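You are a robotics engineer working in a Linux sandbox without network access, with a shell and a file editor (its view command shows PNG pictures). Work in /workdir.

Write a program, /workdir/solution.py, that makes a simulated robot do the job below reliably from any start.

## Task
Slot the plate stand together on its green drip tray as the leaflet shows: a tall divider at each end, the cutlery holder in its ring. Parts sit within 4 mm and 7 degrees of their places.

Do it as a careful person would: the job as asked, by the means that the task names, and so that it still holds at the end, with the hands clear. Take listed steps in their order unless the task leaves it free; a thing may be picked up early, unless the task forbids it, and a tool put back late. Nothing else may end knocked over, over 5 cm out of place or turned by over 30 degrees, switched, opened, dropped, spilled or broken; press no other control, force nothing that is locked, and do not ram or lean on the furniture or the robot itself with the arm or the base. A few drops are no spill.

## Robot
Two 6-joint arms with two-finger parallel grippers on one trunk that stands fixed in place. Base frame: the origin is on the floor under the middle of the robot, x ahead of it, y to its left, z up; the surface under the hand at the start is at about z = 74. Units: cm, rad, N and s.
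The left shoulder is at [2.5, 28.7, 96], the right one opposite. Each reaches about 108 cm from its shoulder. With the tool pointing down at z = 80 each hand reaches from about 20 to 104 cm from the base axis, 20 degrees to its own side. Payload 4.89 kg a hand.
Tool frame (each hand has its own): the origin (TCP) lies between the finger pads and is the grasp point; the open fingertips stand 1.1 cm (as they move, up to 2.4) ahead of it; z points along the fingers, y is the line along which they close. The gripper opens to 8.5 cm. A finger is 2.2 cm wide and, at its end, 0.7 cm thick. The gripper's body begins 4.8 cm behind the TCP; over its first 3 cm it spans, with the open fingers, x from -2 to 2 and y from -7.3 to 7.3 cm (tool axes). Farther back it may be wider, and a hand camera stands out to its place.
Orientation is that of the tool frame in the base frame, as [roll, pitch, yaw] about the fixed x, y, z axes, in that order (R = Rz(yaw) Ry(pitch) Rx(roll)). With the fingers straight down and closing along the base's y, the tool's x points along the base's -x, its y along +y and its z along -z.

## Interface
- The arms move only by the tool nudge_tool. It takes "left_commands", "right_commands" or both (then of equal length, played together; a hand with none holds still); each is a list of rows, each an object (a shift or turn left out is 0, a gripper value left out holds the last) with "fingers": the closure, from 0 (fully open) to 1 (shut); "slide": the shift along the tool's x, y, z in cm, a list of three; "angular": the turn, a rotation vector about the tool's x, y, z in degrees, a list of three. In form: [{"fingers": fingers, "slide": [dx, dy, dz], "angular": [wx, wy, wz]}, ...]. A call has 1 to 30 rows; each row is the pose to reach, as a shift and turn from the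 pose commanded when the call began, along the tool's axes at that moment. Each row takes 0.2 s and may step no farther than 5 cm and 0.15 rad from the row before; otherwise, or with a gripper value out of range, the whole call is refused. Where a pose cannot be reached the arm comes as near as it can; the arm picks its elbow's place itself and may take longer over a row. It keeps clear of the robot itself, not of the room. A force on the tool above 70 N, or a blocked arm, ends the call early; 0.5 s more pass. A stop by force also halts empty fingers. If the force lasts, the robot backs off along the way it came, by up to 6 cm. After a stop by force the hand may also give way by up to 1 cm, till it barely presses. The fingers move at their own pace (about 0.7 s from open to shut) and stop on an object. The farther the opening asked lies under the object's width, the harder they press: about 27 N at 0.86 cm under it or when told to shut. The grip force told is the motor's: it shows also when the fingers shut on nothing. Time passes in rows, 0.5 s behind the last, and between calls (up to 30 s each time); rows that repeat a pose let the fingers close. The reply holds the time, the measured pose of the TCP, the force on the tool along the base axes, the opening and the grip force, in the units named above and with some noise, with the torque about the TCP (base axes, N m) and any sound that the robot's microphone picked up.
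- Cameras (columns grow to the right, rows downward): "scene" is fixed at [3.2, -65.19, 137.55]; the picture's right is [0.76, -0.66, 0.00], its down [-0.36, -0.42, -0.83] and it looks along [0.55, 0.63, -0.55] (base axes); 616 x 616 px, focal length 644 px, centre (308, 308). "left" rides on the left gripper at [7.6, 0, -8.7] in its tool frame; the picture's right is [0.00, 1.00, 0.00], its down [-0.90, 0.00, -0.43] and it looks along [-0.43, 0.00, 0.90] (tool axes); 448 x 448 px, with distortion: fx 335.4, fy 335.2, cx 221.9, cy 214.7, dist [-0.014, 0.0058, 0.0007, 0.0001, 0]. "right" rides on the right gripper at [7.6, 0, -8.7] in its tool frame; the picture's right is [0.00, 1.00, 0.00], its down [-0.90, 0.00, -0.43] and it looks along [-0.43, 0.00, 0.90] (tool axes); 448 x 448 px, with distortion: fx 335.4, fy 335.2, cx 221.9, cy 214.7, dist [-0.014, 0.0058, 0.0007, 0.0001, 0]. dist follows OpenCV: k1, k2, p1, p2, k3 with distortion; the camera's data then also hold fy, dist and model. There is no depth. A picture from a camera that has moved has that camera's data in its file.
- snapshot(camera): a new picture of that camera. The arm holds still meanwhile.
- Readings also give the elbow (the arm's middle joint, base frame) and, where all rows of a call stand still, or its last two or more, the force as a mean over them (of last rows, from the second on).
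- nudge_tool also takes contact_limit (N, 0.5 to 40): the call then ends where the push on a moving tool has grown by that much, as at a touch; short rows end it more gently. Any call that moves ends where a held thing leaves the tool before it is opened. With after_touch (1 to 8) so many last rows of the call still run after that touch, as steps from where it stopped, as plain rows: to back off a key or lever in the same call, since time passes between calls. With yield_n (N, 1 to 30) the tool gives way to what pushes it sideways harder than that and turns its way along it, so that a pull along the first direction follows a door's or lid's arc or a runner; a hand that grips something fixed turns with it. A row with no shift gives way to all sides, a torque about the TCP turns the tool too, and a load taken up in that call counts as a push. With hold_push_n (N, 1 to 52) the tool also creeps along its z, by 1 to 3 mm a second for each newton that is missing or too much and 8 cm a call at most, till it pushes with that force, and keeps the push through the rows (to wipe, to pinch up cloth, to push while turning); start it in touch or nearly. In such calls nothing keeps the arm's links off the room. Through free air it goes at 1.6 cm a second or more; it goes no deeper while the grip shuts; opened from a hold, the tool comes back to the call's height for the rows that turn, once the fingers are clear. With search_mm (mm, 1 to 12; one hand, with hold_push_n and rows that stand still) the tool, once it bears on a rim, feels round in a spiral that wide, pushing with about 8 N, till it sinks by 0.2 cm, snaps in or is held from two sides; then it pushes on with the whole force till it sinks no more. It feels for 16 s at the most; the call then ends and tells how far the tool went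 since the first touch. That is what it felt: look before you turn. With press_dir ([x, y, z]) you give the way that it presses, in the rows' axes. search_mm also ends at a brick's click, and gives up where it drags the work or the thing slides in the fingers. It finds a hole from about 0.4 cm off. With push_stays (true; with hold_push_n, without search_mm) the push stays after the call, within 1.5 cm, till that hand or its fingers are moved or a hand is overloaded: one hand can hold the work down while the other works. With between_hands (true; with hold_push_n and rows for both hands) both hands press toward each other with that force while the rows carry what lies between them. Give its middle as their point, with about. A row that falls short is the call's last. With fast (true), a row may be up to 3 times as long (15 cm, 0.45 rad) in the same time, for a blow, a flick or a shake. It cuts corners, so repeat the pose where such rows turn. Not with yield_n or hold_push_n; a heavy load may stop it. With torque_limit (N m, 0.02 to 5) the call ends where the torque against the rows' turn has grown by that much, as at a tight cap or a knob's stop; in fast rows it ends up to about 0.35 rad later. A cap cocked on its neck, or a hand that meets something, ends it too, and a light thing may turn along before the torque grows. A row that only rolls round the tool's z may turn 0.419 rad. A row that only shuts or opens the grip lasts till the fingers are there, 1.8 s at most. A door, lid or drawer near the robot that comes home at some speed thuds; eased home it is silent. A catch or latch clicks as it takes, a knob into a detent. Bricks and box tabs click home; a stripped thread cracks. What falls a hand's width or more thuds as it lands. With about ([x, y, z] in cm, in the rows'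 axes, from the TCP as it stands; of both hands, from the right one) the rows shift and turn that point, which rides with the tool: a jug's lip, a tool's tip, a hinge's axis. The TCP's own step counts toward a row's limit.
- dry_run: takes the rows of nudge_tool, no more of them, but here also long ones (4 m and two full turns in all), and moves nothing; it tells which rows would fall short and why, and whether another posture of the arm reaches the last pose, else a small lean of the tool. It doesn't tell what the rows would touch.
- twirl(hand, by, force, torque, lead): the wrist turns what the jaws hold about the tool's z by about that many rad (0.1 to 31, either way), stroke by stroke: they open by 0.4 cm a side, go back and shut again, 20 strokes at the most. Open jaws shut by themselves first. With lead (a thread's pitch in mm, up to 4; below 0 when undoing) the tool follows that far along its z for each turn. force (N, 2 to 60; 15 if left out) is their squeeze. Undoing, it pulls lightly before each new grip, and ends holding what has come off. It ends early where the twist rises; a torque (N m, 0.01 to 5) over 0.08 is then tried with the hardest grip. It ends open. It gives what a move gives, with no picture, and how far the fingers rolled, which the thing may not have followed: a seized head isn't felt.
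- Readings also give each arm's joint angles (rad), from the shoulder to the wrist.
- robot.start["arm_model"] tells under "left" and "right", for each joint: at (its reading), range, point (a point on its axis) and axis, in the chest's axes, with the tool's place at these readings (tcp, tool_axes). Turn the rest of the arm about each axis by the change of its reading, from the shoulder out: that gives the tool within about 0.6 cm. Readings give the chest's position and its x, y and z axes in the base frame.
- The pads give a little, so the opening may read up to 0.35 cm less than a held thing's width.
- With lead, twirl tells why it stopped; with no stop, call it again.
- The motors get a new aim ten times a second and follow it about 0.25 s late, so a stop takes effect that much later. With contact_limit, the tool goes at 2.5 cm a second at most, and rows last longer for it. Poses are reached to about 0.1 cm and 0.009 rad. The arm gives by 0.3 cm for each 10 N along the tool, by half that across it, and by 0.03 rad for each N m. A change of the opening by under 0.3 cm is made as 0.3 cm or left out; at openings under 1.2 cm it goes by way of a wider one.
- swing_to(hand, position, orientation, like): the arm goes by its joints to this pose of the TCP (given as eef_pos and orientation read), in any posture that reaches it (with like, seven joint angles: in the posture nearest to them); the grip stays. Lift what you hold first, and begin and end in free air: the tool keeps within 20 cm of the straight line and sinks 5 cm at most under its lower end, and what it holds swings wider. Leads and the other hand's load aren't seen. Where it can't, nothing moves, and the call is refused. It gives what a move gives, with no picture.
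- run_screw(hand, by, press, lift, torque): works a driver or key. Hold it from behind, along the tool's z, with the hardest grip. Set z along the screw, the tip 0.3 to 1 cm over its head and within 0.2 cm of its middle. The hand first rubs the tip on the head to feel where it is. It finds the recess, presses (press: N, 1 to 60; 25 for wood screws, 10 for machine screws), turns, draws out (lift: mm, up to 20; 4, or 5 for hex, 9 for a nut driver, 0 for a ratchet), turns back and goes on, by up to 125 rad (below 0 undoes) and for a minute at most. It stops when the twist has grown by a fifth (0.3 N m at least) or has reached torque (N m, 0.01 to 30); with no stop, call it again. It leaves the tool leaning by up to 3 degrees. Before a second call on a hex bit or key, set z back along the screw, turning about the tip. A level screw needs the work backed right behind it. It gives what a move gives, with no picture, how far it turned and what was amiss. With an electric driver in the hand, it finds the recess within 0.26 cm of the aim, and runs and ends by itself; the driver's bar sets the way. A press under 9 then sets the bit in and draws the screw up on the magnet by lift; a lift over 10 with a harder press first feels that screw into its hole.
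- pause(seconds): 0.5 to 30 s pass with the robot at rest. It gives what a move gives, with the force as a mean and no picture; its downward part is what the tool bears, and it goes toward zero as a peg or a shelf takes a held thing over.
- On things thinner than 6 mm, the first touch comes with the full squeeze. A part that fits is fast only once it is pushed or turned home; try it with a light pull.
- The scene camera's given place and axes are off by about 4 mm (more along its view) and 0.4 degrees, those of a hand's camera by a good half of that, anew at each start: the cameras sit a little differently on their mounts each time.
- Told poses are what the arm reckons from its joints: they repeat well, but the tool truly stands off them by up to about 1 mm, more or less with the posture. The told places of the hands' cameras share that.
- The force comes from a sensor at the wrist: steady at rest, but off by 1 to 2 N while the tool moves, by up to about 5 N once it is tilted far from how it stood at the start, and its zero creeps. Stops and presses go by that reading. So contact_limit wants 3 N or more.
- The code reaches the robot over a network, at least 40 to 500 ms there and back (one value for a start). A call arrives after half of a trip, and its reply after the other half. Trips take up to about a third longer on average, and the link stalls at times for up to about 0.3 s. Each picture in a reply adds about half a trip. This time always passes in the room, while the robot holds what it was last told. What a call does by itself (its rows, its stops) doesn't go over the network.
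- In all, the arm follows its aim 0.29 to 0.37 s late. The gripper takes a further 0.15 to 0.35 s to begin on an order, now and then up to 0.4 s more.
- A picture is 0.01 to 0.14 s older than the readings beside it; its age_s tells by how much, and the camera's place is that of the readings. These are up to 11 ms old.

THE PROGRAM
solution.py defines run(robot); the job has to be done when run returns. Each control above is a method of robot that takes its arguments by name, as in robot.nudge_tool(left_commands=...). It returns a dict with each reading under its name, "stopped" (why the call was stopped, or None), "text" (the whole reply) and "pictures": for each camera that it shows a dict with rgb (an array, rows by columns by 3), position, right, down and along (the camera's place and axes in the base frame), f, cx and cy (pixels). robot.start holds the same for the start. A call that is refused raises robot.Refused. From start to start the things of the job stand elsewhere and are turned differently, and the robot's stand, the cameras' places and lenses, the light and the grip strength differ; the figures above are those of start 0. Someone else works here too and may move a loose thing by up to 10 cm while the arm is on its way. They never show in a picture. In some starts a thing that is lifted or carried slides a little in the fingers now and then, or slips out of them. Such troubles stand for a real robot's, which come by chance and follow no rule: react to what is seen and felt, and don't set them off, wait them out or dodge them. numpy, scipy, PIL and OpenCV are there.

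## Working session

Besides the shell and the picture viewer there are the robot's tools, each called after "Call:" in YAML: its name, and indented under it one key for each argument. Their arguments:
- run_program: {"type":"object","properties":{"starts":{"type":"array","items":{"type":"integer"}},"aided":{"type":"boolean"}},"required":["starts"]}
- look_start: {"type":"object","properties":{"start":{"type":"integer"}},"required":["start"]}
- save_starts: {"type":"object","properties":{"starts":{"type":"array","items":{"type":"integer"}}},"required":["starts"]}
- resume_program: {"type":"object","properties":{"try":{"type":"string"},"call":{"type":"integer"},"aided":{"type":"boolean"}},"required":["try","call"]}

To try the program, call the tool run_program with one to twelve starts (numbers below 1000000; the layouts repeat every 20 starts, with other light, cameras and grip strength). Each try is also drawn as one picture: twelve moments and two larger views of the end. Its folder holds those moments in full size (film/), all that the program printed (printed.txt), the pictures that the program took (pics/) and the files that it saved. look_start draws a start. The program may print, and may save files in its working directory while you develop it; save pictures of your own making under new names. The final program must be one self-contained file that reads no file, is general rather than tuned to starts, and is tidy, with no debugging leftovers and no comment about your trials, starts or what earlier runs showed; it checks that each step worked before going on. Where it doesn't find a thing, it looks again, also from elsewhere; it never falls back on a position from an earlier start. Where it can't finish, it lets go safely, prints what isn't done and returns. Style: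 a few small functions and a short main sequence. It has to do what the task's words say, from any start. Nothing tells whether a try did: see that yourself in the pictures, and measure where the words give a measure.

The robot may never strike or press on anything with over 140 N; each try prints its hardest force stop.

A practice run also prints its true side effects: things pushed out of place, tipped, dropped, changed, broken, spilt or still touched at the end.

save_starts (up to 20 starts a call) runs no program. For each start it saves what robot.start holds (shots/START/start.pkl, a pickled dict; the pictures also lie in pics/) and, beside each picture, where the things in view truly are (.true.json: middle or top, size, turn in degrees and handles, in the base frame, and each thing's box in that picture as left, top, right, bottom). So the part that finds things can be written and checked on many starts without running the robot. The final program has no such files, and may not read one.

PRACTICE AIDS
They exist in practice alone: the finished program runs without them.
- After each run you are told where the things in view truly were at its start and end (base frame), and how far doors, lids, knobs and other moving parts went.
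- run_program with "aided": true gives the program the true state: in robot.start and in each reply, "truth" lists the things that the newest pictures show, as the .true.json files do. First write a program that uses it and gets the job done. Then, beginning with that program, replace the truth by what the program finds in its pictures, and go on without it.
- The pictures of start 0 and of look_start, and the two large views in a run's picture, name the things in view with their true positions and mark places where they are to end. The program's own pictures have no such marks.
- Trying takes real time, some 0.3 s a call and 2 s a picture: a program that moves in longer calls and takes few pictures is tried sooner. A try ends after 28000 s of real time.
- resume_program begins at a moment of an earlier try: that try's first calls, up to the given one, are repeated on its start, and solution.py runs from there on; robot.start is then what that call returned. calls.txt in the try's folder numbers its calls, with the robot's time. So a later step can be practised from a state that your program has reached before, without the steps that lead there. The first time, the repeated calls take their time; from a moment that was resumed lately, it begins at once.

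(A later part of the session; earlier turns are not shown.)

Call:
run_program:
  starts: [74,75,76,77,78,79,80,81,82,83,84,85]

```text
start 74: the program ran to its end; ended at 692 s after 366 calls; force stops 0; side effects: none; picture: runs/031_start74/film.png
truly, at the start (base frame, cm): slotted rail middle [50.3, -7.0, 77.4], turned -90.0 degrees; slotted rail middle [45.8, -7.0, 77.4], turned -90.0 degrees; low divider middle [61.8, 29.0, 78.9], turned -90.0 degrees; low divider middle [61.8, 26.0, 78.9], turned -90.0 degrees; low divider middle [61.8, 23.0, 78.9], turned -90.0 degrees; low divider middle [61.8, 20.0, 78.9], turned -90.0 degrees; low divider middle [61.8, 17.0, 78.9], turned -90.0 degrees; low divider middle [61.8, 14.0, 78.9], turned -90.0 degrees; tall divider middle [65.8, -29.5, 80.9], turned -90.0 degrees; tall divider middle [65.8, -34.0, 80.9], turned -90.0 degrees; cutlery holder middle [48.0, -31.6, 79.9], turned -19.0 degrees; drip tray middle [63.8, -7.0, 76.1], turned -90.0 degrees; plate stand board middle [59.8, -7.0, 75.9], turned -90.0 degrees
truly, at the end (base frame, cm): slotted rail middle [68.3, -3.4, 77.8], turned -90.0 degrees; slotted rail middle [59.3, -3.4, 77.8], turned -90.0 degrees; low divider middle [63.8, 4.1, 80.1], turned -90.0 degrees; low divider middle [63.8, 1.1, 80.1], turned -90.0 degrees; low divider middle [63.8, -1.9, 80.1], turned -90.0 degrees; low divider middle [63.7, -4.9, 80.1], turned -90.0 degrees; low divider middle [63.8, -7.9, 80.1], turned -90.0 degrees; low divider middle [63.8, -10.9, 80.1], turned -90.0 degrees; tall divider middle [63.7, 7.1, 82.1], turned -90.0 degrees; tall divider middle [63.8, -13.9, 82.1], turned -90.0 degrees; cutlery holder middle [63.7, -20.3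, 80.3], turned 40.0 degrees
The plate stand is complete.

start 75: the program ran to its end; ended at 746 s after 339 calls; force stops 0; side effects: none; picture: runs/031_start75/film.png
truly, at the start (base frame, cm): slotted rail middle [55.3, -2.0, 77.4], turned -90.0 degrees; slotted rail middle [50.8, -2.0, 77.4], turned -90.0 degrees; low divider middle [66.8, 34.0, 78.9], turned -90.0 degrees; low divider middle [66.8, 31.0, 78.9], turned -90.0 degrees; low divider middle [66.8, 28.0, 78.9], turned -90.0 degrees; low divider middle [66.8, 25.0, 78.9], turned -90.0 degrees; low divider middle [66.8, 22.0, 78.9], turned -90.0 degrees; low divider middle [66.8, 19.0, 78.9], turned -90.0 degrees; tall divider middle [70.8, -24.5, 80.9], turned -90.0 degrees; tall divider middle [70.8, -29.0, 80.9], turned -90.0 degrees; cutlery holder middle [51.5, -31.1, 79.9], turned -52.0 degrees; plate stand leaflet middle [99.1, 24.5, 87.3], turned -89.0 degrees; drip tray middle [68.8, -2.0, 76.1], turned -90.0 degrees; plate stand board middle [64.8, -2.0, 75.9], turned -90.0 degrees
truly, at the end (base frame, cm): slotted rail middle [73.2, 1.5, 77.8], turned -90.0 degrees; slotted rail middle [64.2, 1.5, 77.8], turned -90.0 degrees; low divider middle [68.7, 8.9, 80.1], turned -90.0 degrees; low divider middle [68.7, 5.9, 80.1], turned -90.0 degrees; low divider middle [68.7, 2.9, 80.1], turned -90.0 degrees; low divider middle [68.7, 0.0, 80.1], turned -90.0 degrees; low divider middle [68.8, -3.0, 80.1], turned -90.0 degrees; low divider middle [68.8, -6.0, 80.1], turned -90.0 degrees; tall divider middle [68.7, 12.0, 82.1], turned -90.0 degrees; tall divider middle [68.8, -9.0, 82.1], turned -90.0 degrees; cutlery holder middle [68.8, -15.4, 80.3], turned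 13.0 degrees
The plate stand is complete.

start 76: the program ran to its end; ended at 887 s after 416 calls; force stops 0; side effects: none; picture: runs/031_start76/film.png
truly, at the start (base frame, cm): slotted rail middle [60.3, -12.0, 77.4], turned -90.0 degrees; slotted rail middle [55.8, -12.0, 77.4], turned -90.0 degrees; low divider middle [71.8, 24.0, 78.9], turned -90.0 degrees; low divider middle [71.8, 21.0, 78.9], turned -90.0 degrees; low divider middle [71.8, 18.0, 78.9], turned -90.0 degrees; low divider middle [71.8, 15.0, 78.9], turned -90.0 degrees; low divider middle [71.8, 12.0, 78.9], turned -90.0 degrees; low divider middle [71.8, 9.0, 78.9], turned -90.0 degrees; tall divider middle [75.8, -34.5, 80.9], turned -90.0 degrees; tall divider middle [75.8, -39.0, 80.9], turned -90.0 degrees; cutlery holder middle [54.4, -39.5, 79.9], turned -5.0 degrees; plate stand board middle [69.8, -12.0, 75.9], turned -90.0 degrees; drip tray middle [73.8, -12.0, 76.1], turned -90.0 degrees
truly, at the end (base frame, cm): slotted rail middle [78.2, -8.3, 77.8], turned -90.0 degrees; slotted rail middle [69.2, -8.3, 77.8], turned -90.0 degrees; low divider middle [73.7, -0.8, 80.1], turned -90.0 degrees; low divider middle [73.7, -3.8, 80.1], turned -90.0 degrees; low divider middle [73.7, -6.8, 80.1], turned -90.0 degrees; low divider middle [73.7, -9.8, 80.1], turned -90.0 degrees; low divider middle [73.7, -12.8, 80.1], turned -90.0 degrees; low divider middle [73.7, -15.8, 80.1], turned -90.0 degrees; tall divider middle [73.7, 2.2, 82.1], turned -90.0 degrees; tall divider middle [73.7, -18.8, 82.1], turned -90.0 degrees; cutlery holder middle [73.7, -25.2, 80.3], turned 70.0 degrees
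the low divider slipped out of the left hand; trying again
The plate stand is complete.

start 77: the program ran to its end; ended at 853 s after 366 calls; force stops 0; side effects: none; picture: runs/031_start77/film.png
truly, at the start (base frame, cm): slotted rail middle [55.3, -17.0, 77.4], turned -90.0 degrees; slotted rail middle [50.8, -17.0, 77.4], turned -90.0 degrees; low divider middle [66.8, 19.0, 78.9], turned -90.0 degrees; low divider middle [66.8, 16.0, 78.9], turned -90.0 degrees; low divider middle [66.8, 13.0, 78.9], turned -90.0 degrees; low divider middle [66.8, 10.0, 78.9], turned -90.0 degrees; low divider middle [66.8, 7.0, 78.9], turned -90.0 degrees; low divider middle [66.8, 4.0, 78.9], turned -90.0 degrees; tall divider middle [70.8, -39.5, 80.9], turned -90.0 degrees; tall divider middle [70.8, -44.0, 80.9], turned -90.0 degrees; cutlery holder middle [57.7, -39.9, 79.9], turned -127.0 degrees; plate stand board middle [64.8, -17.0, 75.9], turned -90.0 degrees; drip tray middle [68.8, -17.0, 76.1], turned -90.0 degrees
truly, at the end (base frame, cm): slotted rail middle [73.3, -13.4, 77.8], turned -90.0 degrees; slotted rail middle [64.3, -13.4, 77.8], turned -90.0 degrees; low divider middle [68.8, -5.9, 80.1], turned -90.0 degrees; low divider middle [68.7, -8.9, 80.1], turned -90.0 degrees; low divider middle [68.8, -11.8, 80.1], turned -90.0 degrees; low divider middle [68.7, -14.9, 80.1], turned -90.0 degrees; low divider middle [68.7, -17.9, 80.1], turned -90.0 degrees; low divider middle [68.8, -20.9, 80.1], turned -90.0 degrees; tall divider middle [68.8, -2.8, 82.1], turned -90.0 degrees; tall divider middle [68.8, -23.9, 82.1], turned -90.0 degrees; cutlery holder middle [68.8, -30.2, 80.3], turned -172.0 degrees
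the cutlery holder is not where it was; trying again
The plate stand is complete.

start 78: the program ran to its end; ended at 806 s after 379 calls; force stops 0; side effects: none; picture: runs/031_start78/film.png
truly, at the start (base frame, cm): slotted rail middle [65.3, -12.0, 77.4], turned -90.0 degrees; slotted rail middle [60.8, -12.0, 77.4], turned -90.0 degrees; low divider middle [76.8, 24.0, 78.9], turned -90.0 degrees; low divider middle [76.8, 21.0, 78.9], turned -90.0 degrees; low divider middle [76.8, 18.0, 78.9], turned -90.0 degrees; low divider middle [76.8, 15.0, 78.9], turned -90.0 degrees; low divider middle [76.8, 12.0, 78.9], turned -90.0 degrees; low divider middle [76.8, 9.0, 78.9], turned -90.0 degrees; tall divider middle [80.8, -34.5, 80.9], turned -90.0 degrees; tall divider middle [80.8, -39.0, 80.9], turned -90.0 degrees; cutlery holder middle [65.4, -40.2, 79.9], turned 78.0 degrees; drip tray middle [78.8, -12.0, 76.1], turned -90.0 degrees; plate stand board middle [74.8, -12.0, 75.9], turned -90.0 degrees
truly, at the end (base frame, cm): slotted rail middle [83.2, -8.4, 77.8], turned -90.0 degrees; slotted rail middle [74.2, -8.4, 77.8], turned -90.0 degrees; low divider middle [78.6, -0.9, 80.1], turned -90.0 degrees; low divider middle [78.6, -3.9, 80.1], turned -90.0 degrees; low divider middle [78.7, -6.9, 80.1], turned -90.0 degrees; low divider middle [78.7, -9.9, 80.1], turned -90.0 degrees; low divider middle [78.7, -12.9, 80.1], turned -90.0 degrees; low divider middle [78.7, -15.8, 80.1], turned -90.0 degrees; tall divider middle [78.6, 2.1, 82.1], turned -90.0 degrees; tall divider middle [78.8, -18.9, 82.1], turned -90.0 degrees; cutlery holder middle [78.9, -25.3, 80.3], turned 164.0 degrees
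the cutlery holder slipped out of the right hand; trying again
The plate stand is complete.

start 79: the program ran to its end; ended at 671 s after 359 calls; force stops 0; side effects: none; picture: runs/031_start79/film.png
truly, at the start (base frame, cm): slotted rail middle [60.3, -2.0, 77.4], turned -90.0 degrees; slotted rail middle [55.8, -2.0, 77.4], turned -90.0 degrees; low divider middle [71.8, 34.0, 78.9], turned -90.0 degrees; low divider middle [71.8, 31.0, 78.9], turned -90.0 degrees; low divider middle [71.8, 28.0, 78.9], turned -90.0 degrees; low divider middle [71.8, 25.0, 78.9], turned -90.0 degrees; low divider middle [71.8, 22.0, 78.9], turned -90.0 degrees; low divider middle [71.8, 19.0, 78.9], turned -90.0 degrees; tall divider middle [75.8, -24.5, 80.9], turned -90.0 degrees; tall divider middle [75.8, -29.0, 80.9], turned -90.0 degrees; cutlery holder middle [54.1, -24.3, 79.9], turned 97.0 degrees; plate stand board middle [69.8, -2.0, 75.9], turned -90.0 degrees; drip tray middle [73.8, -2.0, 76.1], turned -90.0 degrees
truly, at the end (base frame, cm): slotted rail middle [78.2, 1.6, 77.8], turned -90.0 degrees; slotted rail middle [69.2, 1.5, 77.8], turned -90.0 degrees; low divider middle [73.7, 9.0, 80.1], turned -90.0 degrees; low divider middle [73.7, 6.0, 80.1], turned -90.0 degrees; low divider middle [73.7, 3.0, 80.1], turned -90.0 degrees; low divider middle [73.7, 0.0, 80.1], turned -90.0 degrees; low divider middle [73.7, -2.9, 80.1], turned -90.0 degrees; low divider middle [73.7, -6.0, 80.1], turned -90.0 degrees; tall divider middle [73.6, 12.0, 82.1], turned -90.0 degrees; tall divider middle [73.7, -9.0, 82.1], turned -90.0 degrees; cutlery holder middle [73.6, -15.3, 80.3], turned 151.0 degrees
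The plate stand is complete.

start 80: the program ran to its end; ended at 691 s after 336 calls; force stops 0; side effects: none; picture: runs/031_start80/film.png
truly, at the start (base frame, cm): slotted rail middle [50.3, -7.0, 77.4], turned -90.0 degrees; slotted rail middle [45.8, -7.0, 77.4], turned -90.0 degrees; low divider middle [61.8, 29.0, 78.9], turned -90.0 degrees; low divider middle [61.8, 26.0, 78.9], turned -90.0 degrees; low divider middle [61.8, 23.0, 78.9], turned -90.0 degrees; low divider middle [61.8, 20.0, 78.9], turned -90.0 degrees; low divider middle [61.8, 17.0, 78.9], turned -90.0 degrees; low divider middle [61.8, 14.0, 78.9], turned -90.0 degrees; tall divider middle [65.8, -29.5, 80.9], turned -90.0 degrees; tall divider middle [65.8, -34.0, 80.9], turned -90.0 degrees; cutlery holder middle [44.5, -34.9, 79.9], turned -4.0 degrees; drip tray middle [63.8, -7.0, 76.1], turned -90.0 degrees; plate stand board middle [59.8, -7.0, 75.9], turned -90.0 degrees; plate stand leaflet middle [95.9, 13.6, 87.3], turned -96.0 degrees
truly, at the end (base frame, cm): slotted rail middle [68.3, -3.3, 77.8], turned -90.0 degrees; slotted rail middle [59.3, -3.3, 77.8], turned -90.0 degrees; low divider middle [63.7, 4.2, 80.1], turned -90.0 degrees; low divider middle [63.7, 1.2, 80.1], turned -90.0 degrees; low divider middle [63.8, -1.8, 80.1], turned -90.0 degrees; low divider middle [63.8, -4.8, 80.1], turned -90.0 degrees; low divider middle [63.8, -7.8, 80.1], turned -90.0 degrees; low divider middle [63.8, -10.8, 80.1], turned -90.0 degrees; tall divider middle [63.7, 7.2, 82.1], turned -90.0 degrees; tall divider middle [63.8, -13.8, 82.1], turned -90.0 degrees; cutlery holder middle [63.9, -20.3, 80.3], turned -56.0 degrees
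The plate stand is complete.

start 81: the program ran to its end; ended at 909 s after 411 calls; force stops 0; side effects: none; picture: runs/031_start81/film.png
truly, at the start (base frame, cm): slotted rail middle [60.3, 3.0, 77.4], turned -90.0 degrees; slotted rail middle [55.8, 3.0, 77.4], turned -90.0 degrees; low divider middle [71.8, 39.0, 78.9], turned -90.0 degrees; low divider middle [71.8, 36.0, 78.9], turned -90.0 degrees; low divider middle [71.8, 33.0, 78.9], turned -90.0 degrees; low divider middle [71.8, 30.0, 78.9], turned -90.0 degrees; low divider middle [71.8, 27.0, 78.9], turned -90.0 degrees; low divider middle [71.8, 24.0, 78.9], turned -90.0 degrees; tall divider middle [75.8, -19.5, 80.9], turned -90.0 degrees; tall divider middle [75.8, -24.0, 80.9], turned -90.0 degrees; cutlery holder middle [63.1, -19.7, 79.9], turned 84.0 degrees; plate stand board middle [69.8, 3.0, 75.9], turned -90.0 degrees; drip tray middle [73.8, 3.0, 76.1], turned -90.0 degrees; plate stand leaflet middle [103.8, 32.5, 87.3], turned -106.0 degrees
truly, at the end (base frame, cm): slotted rail middle [78.3, 6.5, 77.8], turned -90.0 degrees; slotted rail middle [69.3, 6.5, 77.8], turned -90.0 degrees; low divider middle [73.8, 14.0, 80.1], turned -90.0 degrees; low divider middle [73.9, 11.0, 80.1], turned -90.0 degrees; low divider middle [73.9, 8.0, 80.1], turned -90.0 degrees; low divider middle [73.8, 5.0, 80.1], turned -90.0 degrees; low divider middle [73.9, 2.0, 80.1], turned -90.0 degrees; low divider middle [73.8, -1.0, 80.1], turned -90.0 degrees; tall divider middle [73.9, 17.0, 82.1], turned -90.0 degrees; tall divider middle [73.8, -4.0, 82.1], turned -90.0 degrees; cutlery holder middle [73.8, -10.4, 80.3], turned 136.0 degrees
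the rail slipped out of the left hand; trying again
the low divider slipped out of the left hand; trying again
the low divider slipped out of the left hand; trying again
The plate stand is complete.

start 82: the program ran to its end; ended at 710 s after 363 calls; force stops 0; side effects: none; picture: runs/031_start82/film.png
truly, at the start (base frame, cm): slotted rail middle [65.3, -17.0, 77.4], turned -90.0 degrees; slotted rail middle [60.8, -17.0, 77.4], turned -90.0 degrees; low divider middle [76.8, 19.0, 78.9], turned -90.0 degrees; low divider middle [76.8, 16.0, 78.9], turned -90.0 degrees; low divider middle [76.8, 13.0, 78.9], turned -90.0 degrees; low divider middle [76.8, 10.0, 78.9], turned -90.0 degrees; low divider middle [76.8, 7.0, 78.9], turned -90.0 degrees; low divider middle [76.8, 4.0, 78.9], turned -90.0 degrees; tall divider middle [80.8, -39.5, 80.9], turned -90.0 degrees; tall divider middle [80.8, -44.0, 80.9], turned -90.0 degrees; cutlery holder middle [62.6, -40.5, 79.9], turned -41.0 degrees; drip tray middle [78.8, -17.0, 76.1], turned -90.0 degrees; plate stand board middle [74.8, -17.0, 75.9], turned -90.0 degrees
truly, at the end (base frame, cm): slotted rail middle [83.2, -13.3, 77.8], turned -90.0 degrees; slotted rail middle [74.2, -13.3, 77.8], turned -90.0 degrees; low divider middle [78.6, -5.8, 80.1], turned -90.0 degrees; low divider middle [78.7, -8.8, 80.1], turned -90.0 degrees; low divider middle [78.7, -11.8, 80.1], turned -90.0 degrees; low divider middle [78.6, -14.7, 80.1], turned -90.0 degrees; low divider middle [78.6, -17.8, 80.1], turned -90.0 degrees; low divider middle [78.7, -20.8, 80.1], turned -90.0 degrees; tall divider middle [78.7, -2.8, 82.1], turned -90.0 degrees; tall divider middle [78.7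, -23.8, 82.1], turned -90.0 degrees; cutlery holder middle [78.8, -30.3, 80.3], turned 29.0 degrees
The plate stand is complete.

start 83: the program ran to its end; ended at 764 s after 355 calls; force stops 0; side effects: none; picture: runs/031_start83/film.png
truly, at the start (base frame, cm): slotted rail middle [55.3, -7.0, 77.4], turned -90.0 degrees; slotted rail middle [50.8, -7.0, 77.4], turned -90.0 degrees; low divider middle [66.8, 29.0, 78.9], turned -90.0 degrees; low divider middle [66.8, 26.0, 78.9], turned -90.0 degrees; low divider middle [66.8, 23.0, 78.9], turned -90.0 degrees; low divider middle [66.8, 20.0, 78.9], turned -90.0 degrees; low divider middle [66.8, 17.0, 78.9], turned -90.0 degrees; low divider middle [66.8, 14.0, 78.9], turned -90.0 degrees; tall divider middle [70.8, -29.5, 80.9], turned -90.0 degrees; tall divider middle [70.8, -34.0, 80.9], turned -90.0 degrees; cutlery holder middle [50.2, -36.7, 79.9], turned 149.0 degrees; drip tray middle [68.8, -7.0, 76.1], turned -90.0 degrees; plate stand board middle [64.8, -7.0, 75.9], turned -90.0 degrees
truly, at the end (base frame, cm): slotted rail middle [73.3, -3.4, 77.8], turned -90.0 degrees; slotted rail middle [64.3, -3.4, 77.8], turned -90.0 degrees; low divider middle [68.8, 4.1, 80.1], turned -90.0 degrees; low divider middle [68.8, 1.1, 80.1], turned -90.0 degrees; low divider middle [68.8, -1.9, 80.1], turned -90.0 degrees; low divider middle [68.8, -4.9, 80.1], turned -90.0 degrees; low divider middle [68.8, -7.9, 80.1], turned -90.0 degrees; low divider middle [68.8, -10.9, 80.1], turned -90.0 degrees; tall divider middle [68.8, 7.1, 82.1], turned -90.0 degrees; tall divider middle [68.8, -13.9, 82.1], turned -90.0 degrees; cutlery holder middle [68.8, -20.3, 80.3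], turned -139.0 degrees
The plate stand is complete.

start 84: the program ran to its end; ended at 803 s after 357 calls; force stops 0; side effects: none; picture: runs/031_start84/film.png
truly, at the start (base frame, cm): slotted rail middle [50.3, -12.0, 77.4], turned -90.0 degrees; slotted rail middle [45.8, -12.0, 77.4], turned -90.0 degrees; low divider middle [61.8, 24.0, 78.9], turned -90.0 degrees; low divider middle [61.8, 21.0, 78.9], turned -90.0 degrees; low divider middle [61.8, 18.0, 78.9], turned -90.0 degrees; low divider middle [61.8, 15.0, 78.9], turned -90.0 degrees; low divider middle [61.8, 12.0, 78.9], turned -90.0 degrees; low divider middle [61.8, 9.0, 78.9], turned -90.0 degrees; tall divider middle [65.8, -34.5, 80.9], turned -90.0 degrees; tall divider middle [65.8, -39.0, 80.9], turned -90.0 degrees; cutlery holder middle [53.7, -46.7, 79.9], turned -126.0 degrees; drip tray middle [63.8, -12.0, 76.1], turned -90.0 degrees; plate stand leaflet middle [95.3, 7.7, 87.3], turned -94.0 degrees; plate stand board middle [59.8, -12.0, 75.9], turned -90.0 degrees
truly, at the end (base frame, cm): slotted rail middle [68.3, -8.4, 77.8], turned -90.0 degrees; slotted rail middle [59.3, -8.5, 77.8], turned -90.0 degrees; low divider middle [63.8, -1.0, 80.1], turned -90.0 degrees; low divider middle [63.8, -4.0, 80.1], turned -90.0 degrees; low divider middle [63.8, -7.0, 80.1], turned -90.0 degrees; low divider middle [63.8, -10.0, 80.1], turned -90.0 degrees; low divider middle [63.8, -13.0, 80.1], turned -90.0 degrees; low divider middle [63.8, -15.9, 80.1], turned -90.0 degrees; tall divider middle [63.8, 2.0, 82.1], turned -90.0 degrees; tall divider middle [63.8, -18.9, 82.1], turned -90.0 degrees; cutlery holder middle [63.8, -25.3, 80.3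], turned -46.0 degrees
The plate stand is complete.

start 85: the program ran to its end; ended at 696 s after 347 calls; force stops 0; side effects: none; picture: runs/031_start85/film.png
truly, at the start (base frame, cm): slotted rail middle [55.3, -7.0, 77.4], turned -90.0 degrees; slotted rail middle [50.8, -7.0, 77.4], turned -90.0 degrees; low divider middle [66.8, 29.0, 78.9], turned -90.0 degrees; low divider middle [66.8, 26.0, 78.9], turned -90.0 degrees; low divider middle [66.8, 23.0, 78.9], turned -90.0 degrees; low divider middle [66.8, 20.0, 78.9], turned -90.0 degrees; low divider middle [66.8, 17.0, 78.9], turned -90.0 degrees; low divider middle [66.8, 14.0, 78.9], turned -90.0 degrees; tall divider middle [70.8, -29.5, 80.9], turned -90.0 degrees; tall divider middle [70.8, -34.0, 80.9], turned -90.0 degrees; cutlery holder middle [51.9, -38.0, 79.9], turned -171.0 degrees; plate stand board middle [64.8, -7.0, 75.9], turned -90.0 degrees; drip tray middle [68.8, -7.0, 76.1], turned -90.0 degrees; plate stand leaflet middle [100.2, 12.3, 87.3], turned -79.0 degrees
truly, at the end (base frame, cm): slotted rail middle [73.3, -3.4, 77.8], turned -90.0 degrees; slotted rail middle [64.3, -3.4, 77.8], turned -90.0 degrees; low divider middle [68.8, 4.1, 80.1], turned -90.0 degrees; low divider middle [68.8, 1.1, 80.1], turned -90.0 degrees; low divider middle [68.8, -1.9, 80.1], turned -90.0 degrees; low divider middle [68.7, -4.9, 80.1], turned -90.0 degrees; low divider middle [68.8, -7.9, 80.1], turned -90.0 degrees; low divider middle [68.8, -10.9, 80.1], turned -90.0 degrees; tall divider middle [68.8, 7.1, 82.1], turned -90.0 degrees; tall divider middle [68.8, -13.9, 82.1], turned -90.0 degrees; cutlery holder middle [68.7, -20.3, 80.3],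 turned -97.0 degrees
The plate stand is complete.
```

```bash
cd /workdir; cmp solution.py runs/031_start85/solution.py && echo "solution.py is the file that ran"; ls runs/031_start81/film | tail -4; python - <<'E'
import glob, cv2, numpy as np
ims=[]
for n in range(74,86):
    f=sorted(glob.glob(f'/workdir/runs/031_start{n}/pics/*.png'), key=lambda p:int(p.split('/')[-1].split('_')[0]))[-1]
    im=cv2.resize(np.clip(cv2.imread(f)*1.4,0,255).astype(np.uint8),(330,330),interpolation=cv2.INTER_AREA)
    cv2.putText(im,str(n),(5,22),0,0.7,(0,255,255),2); ims.append(im)
cv2.imwrite('/workdir/dev/out.png',np.vstack([np.hstack(ims[i:i+4]) for i in range(0,12,4)]))
E
```

```text
solution.py is the file that ran
08_494s.png
09_686s.png
10_802s.png
11_909s.png
```

View /workdir/runs/031_start81/film.png

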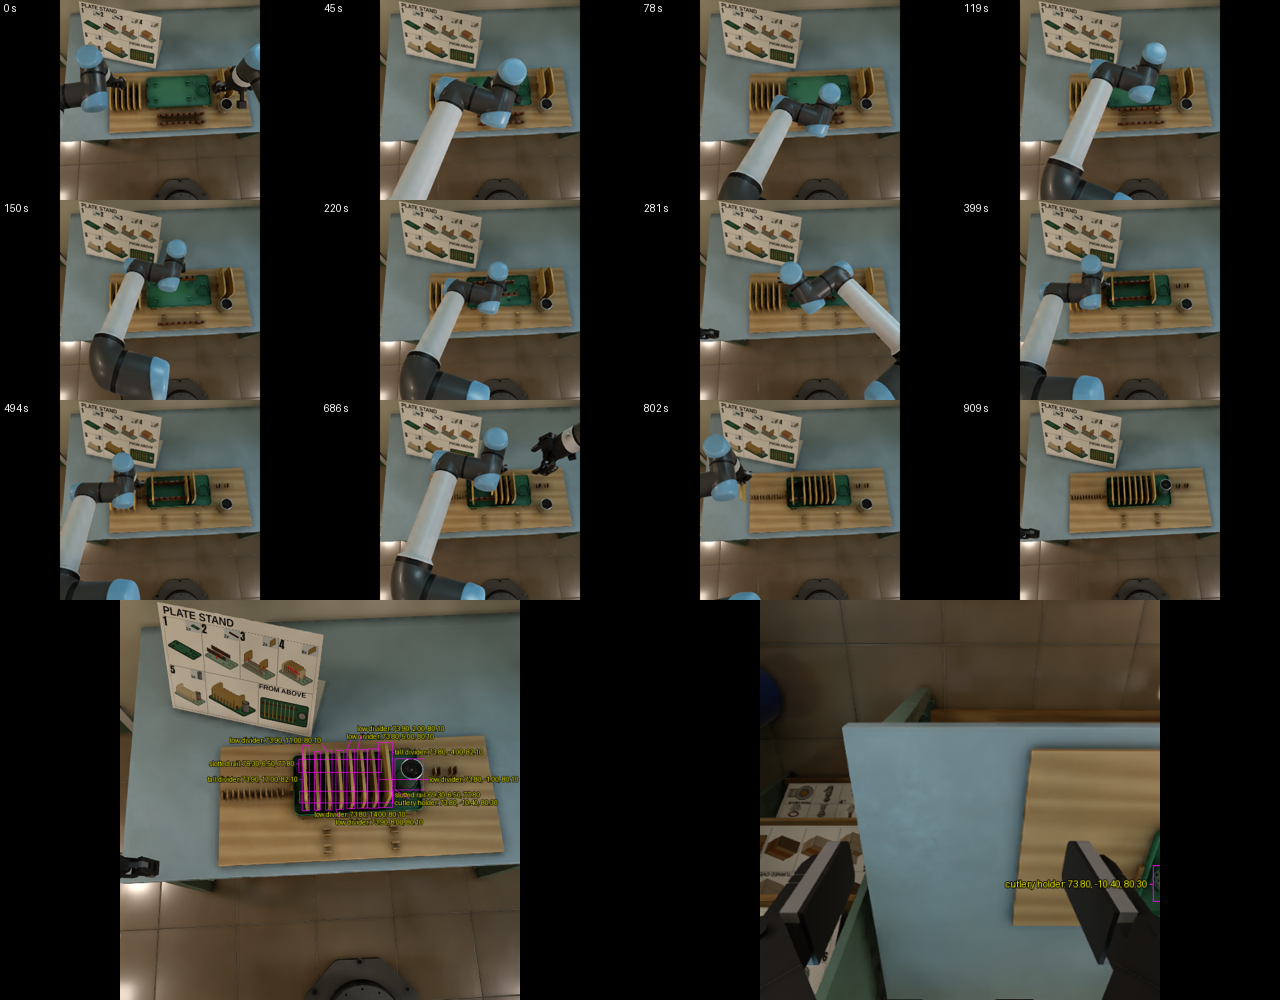

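View /workdir/dev/out.png

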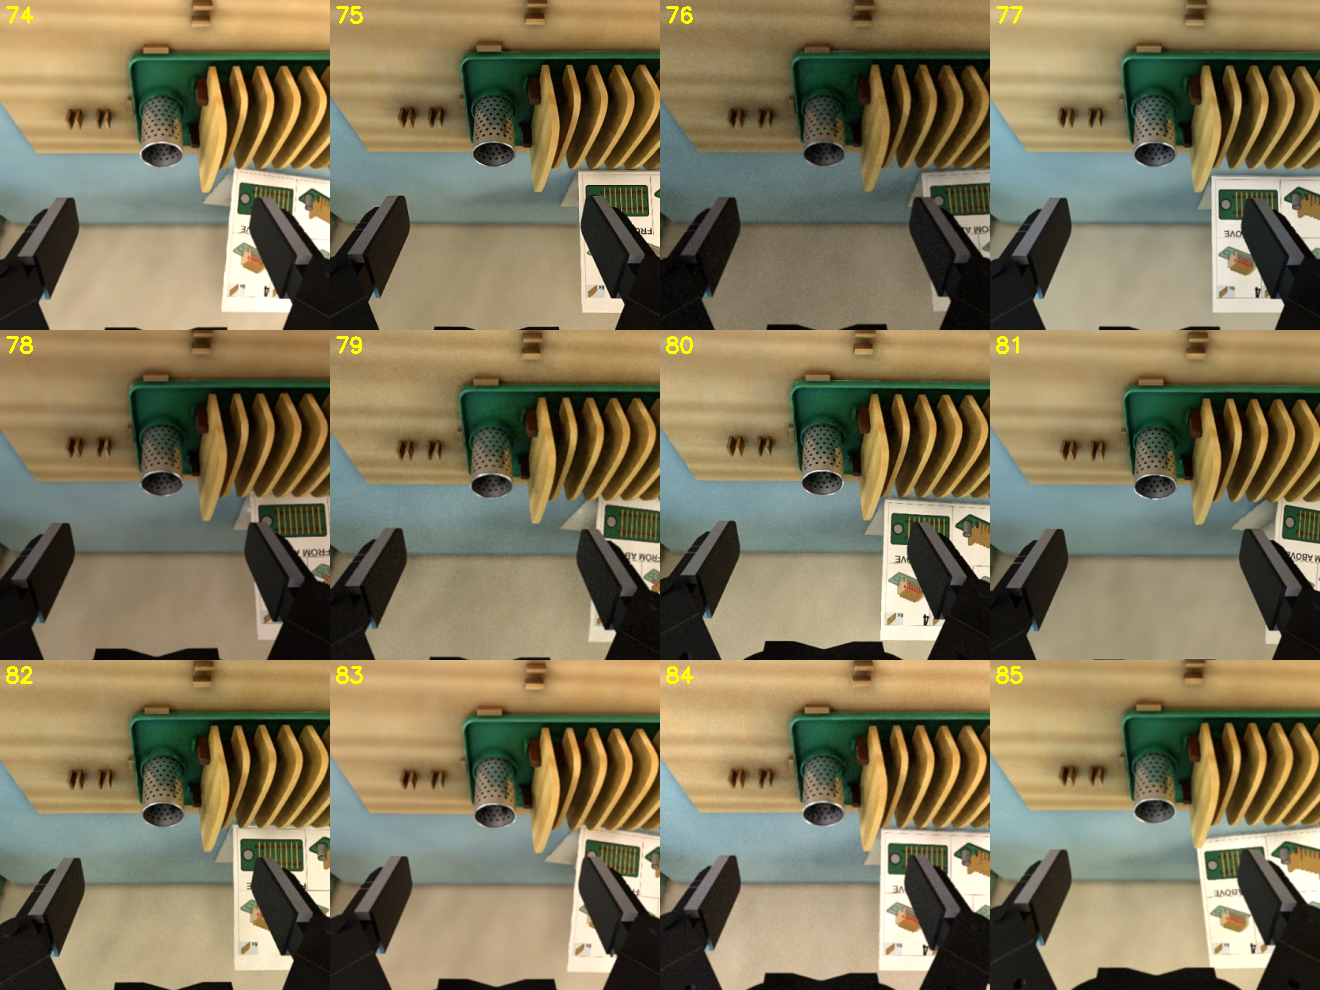

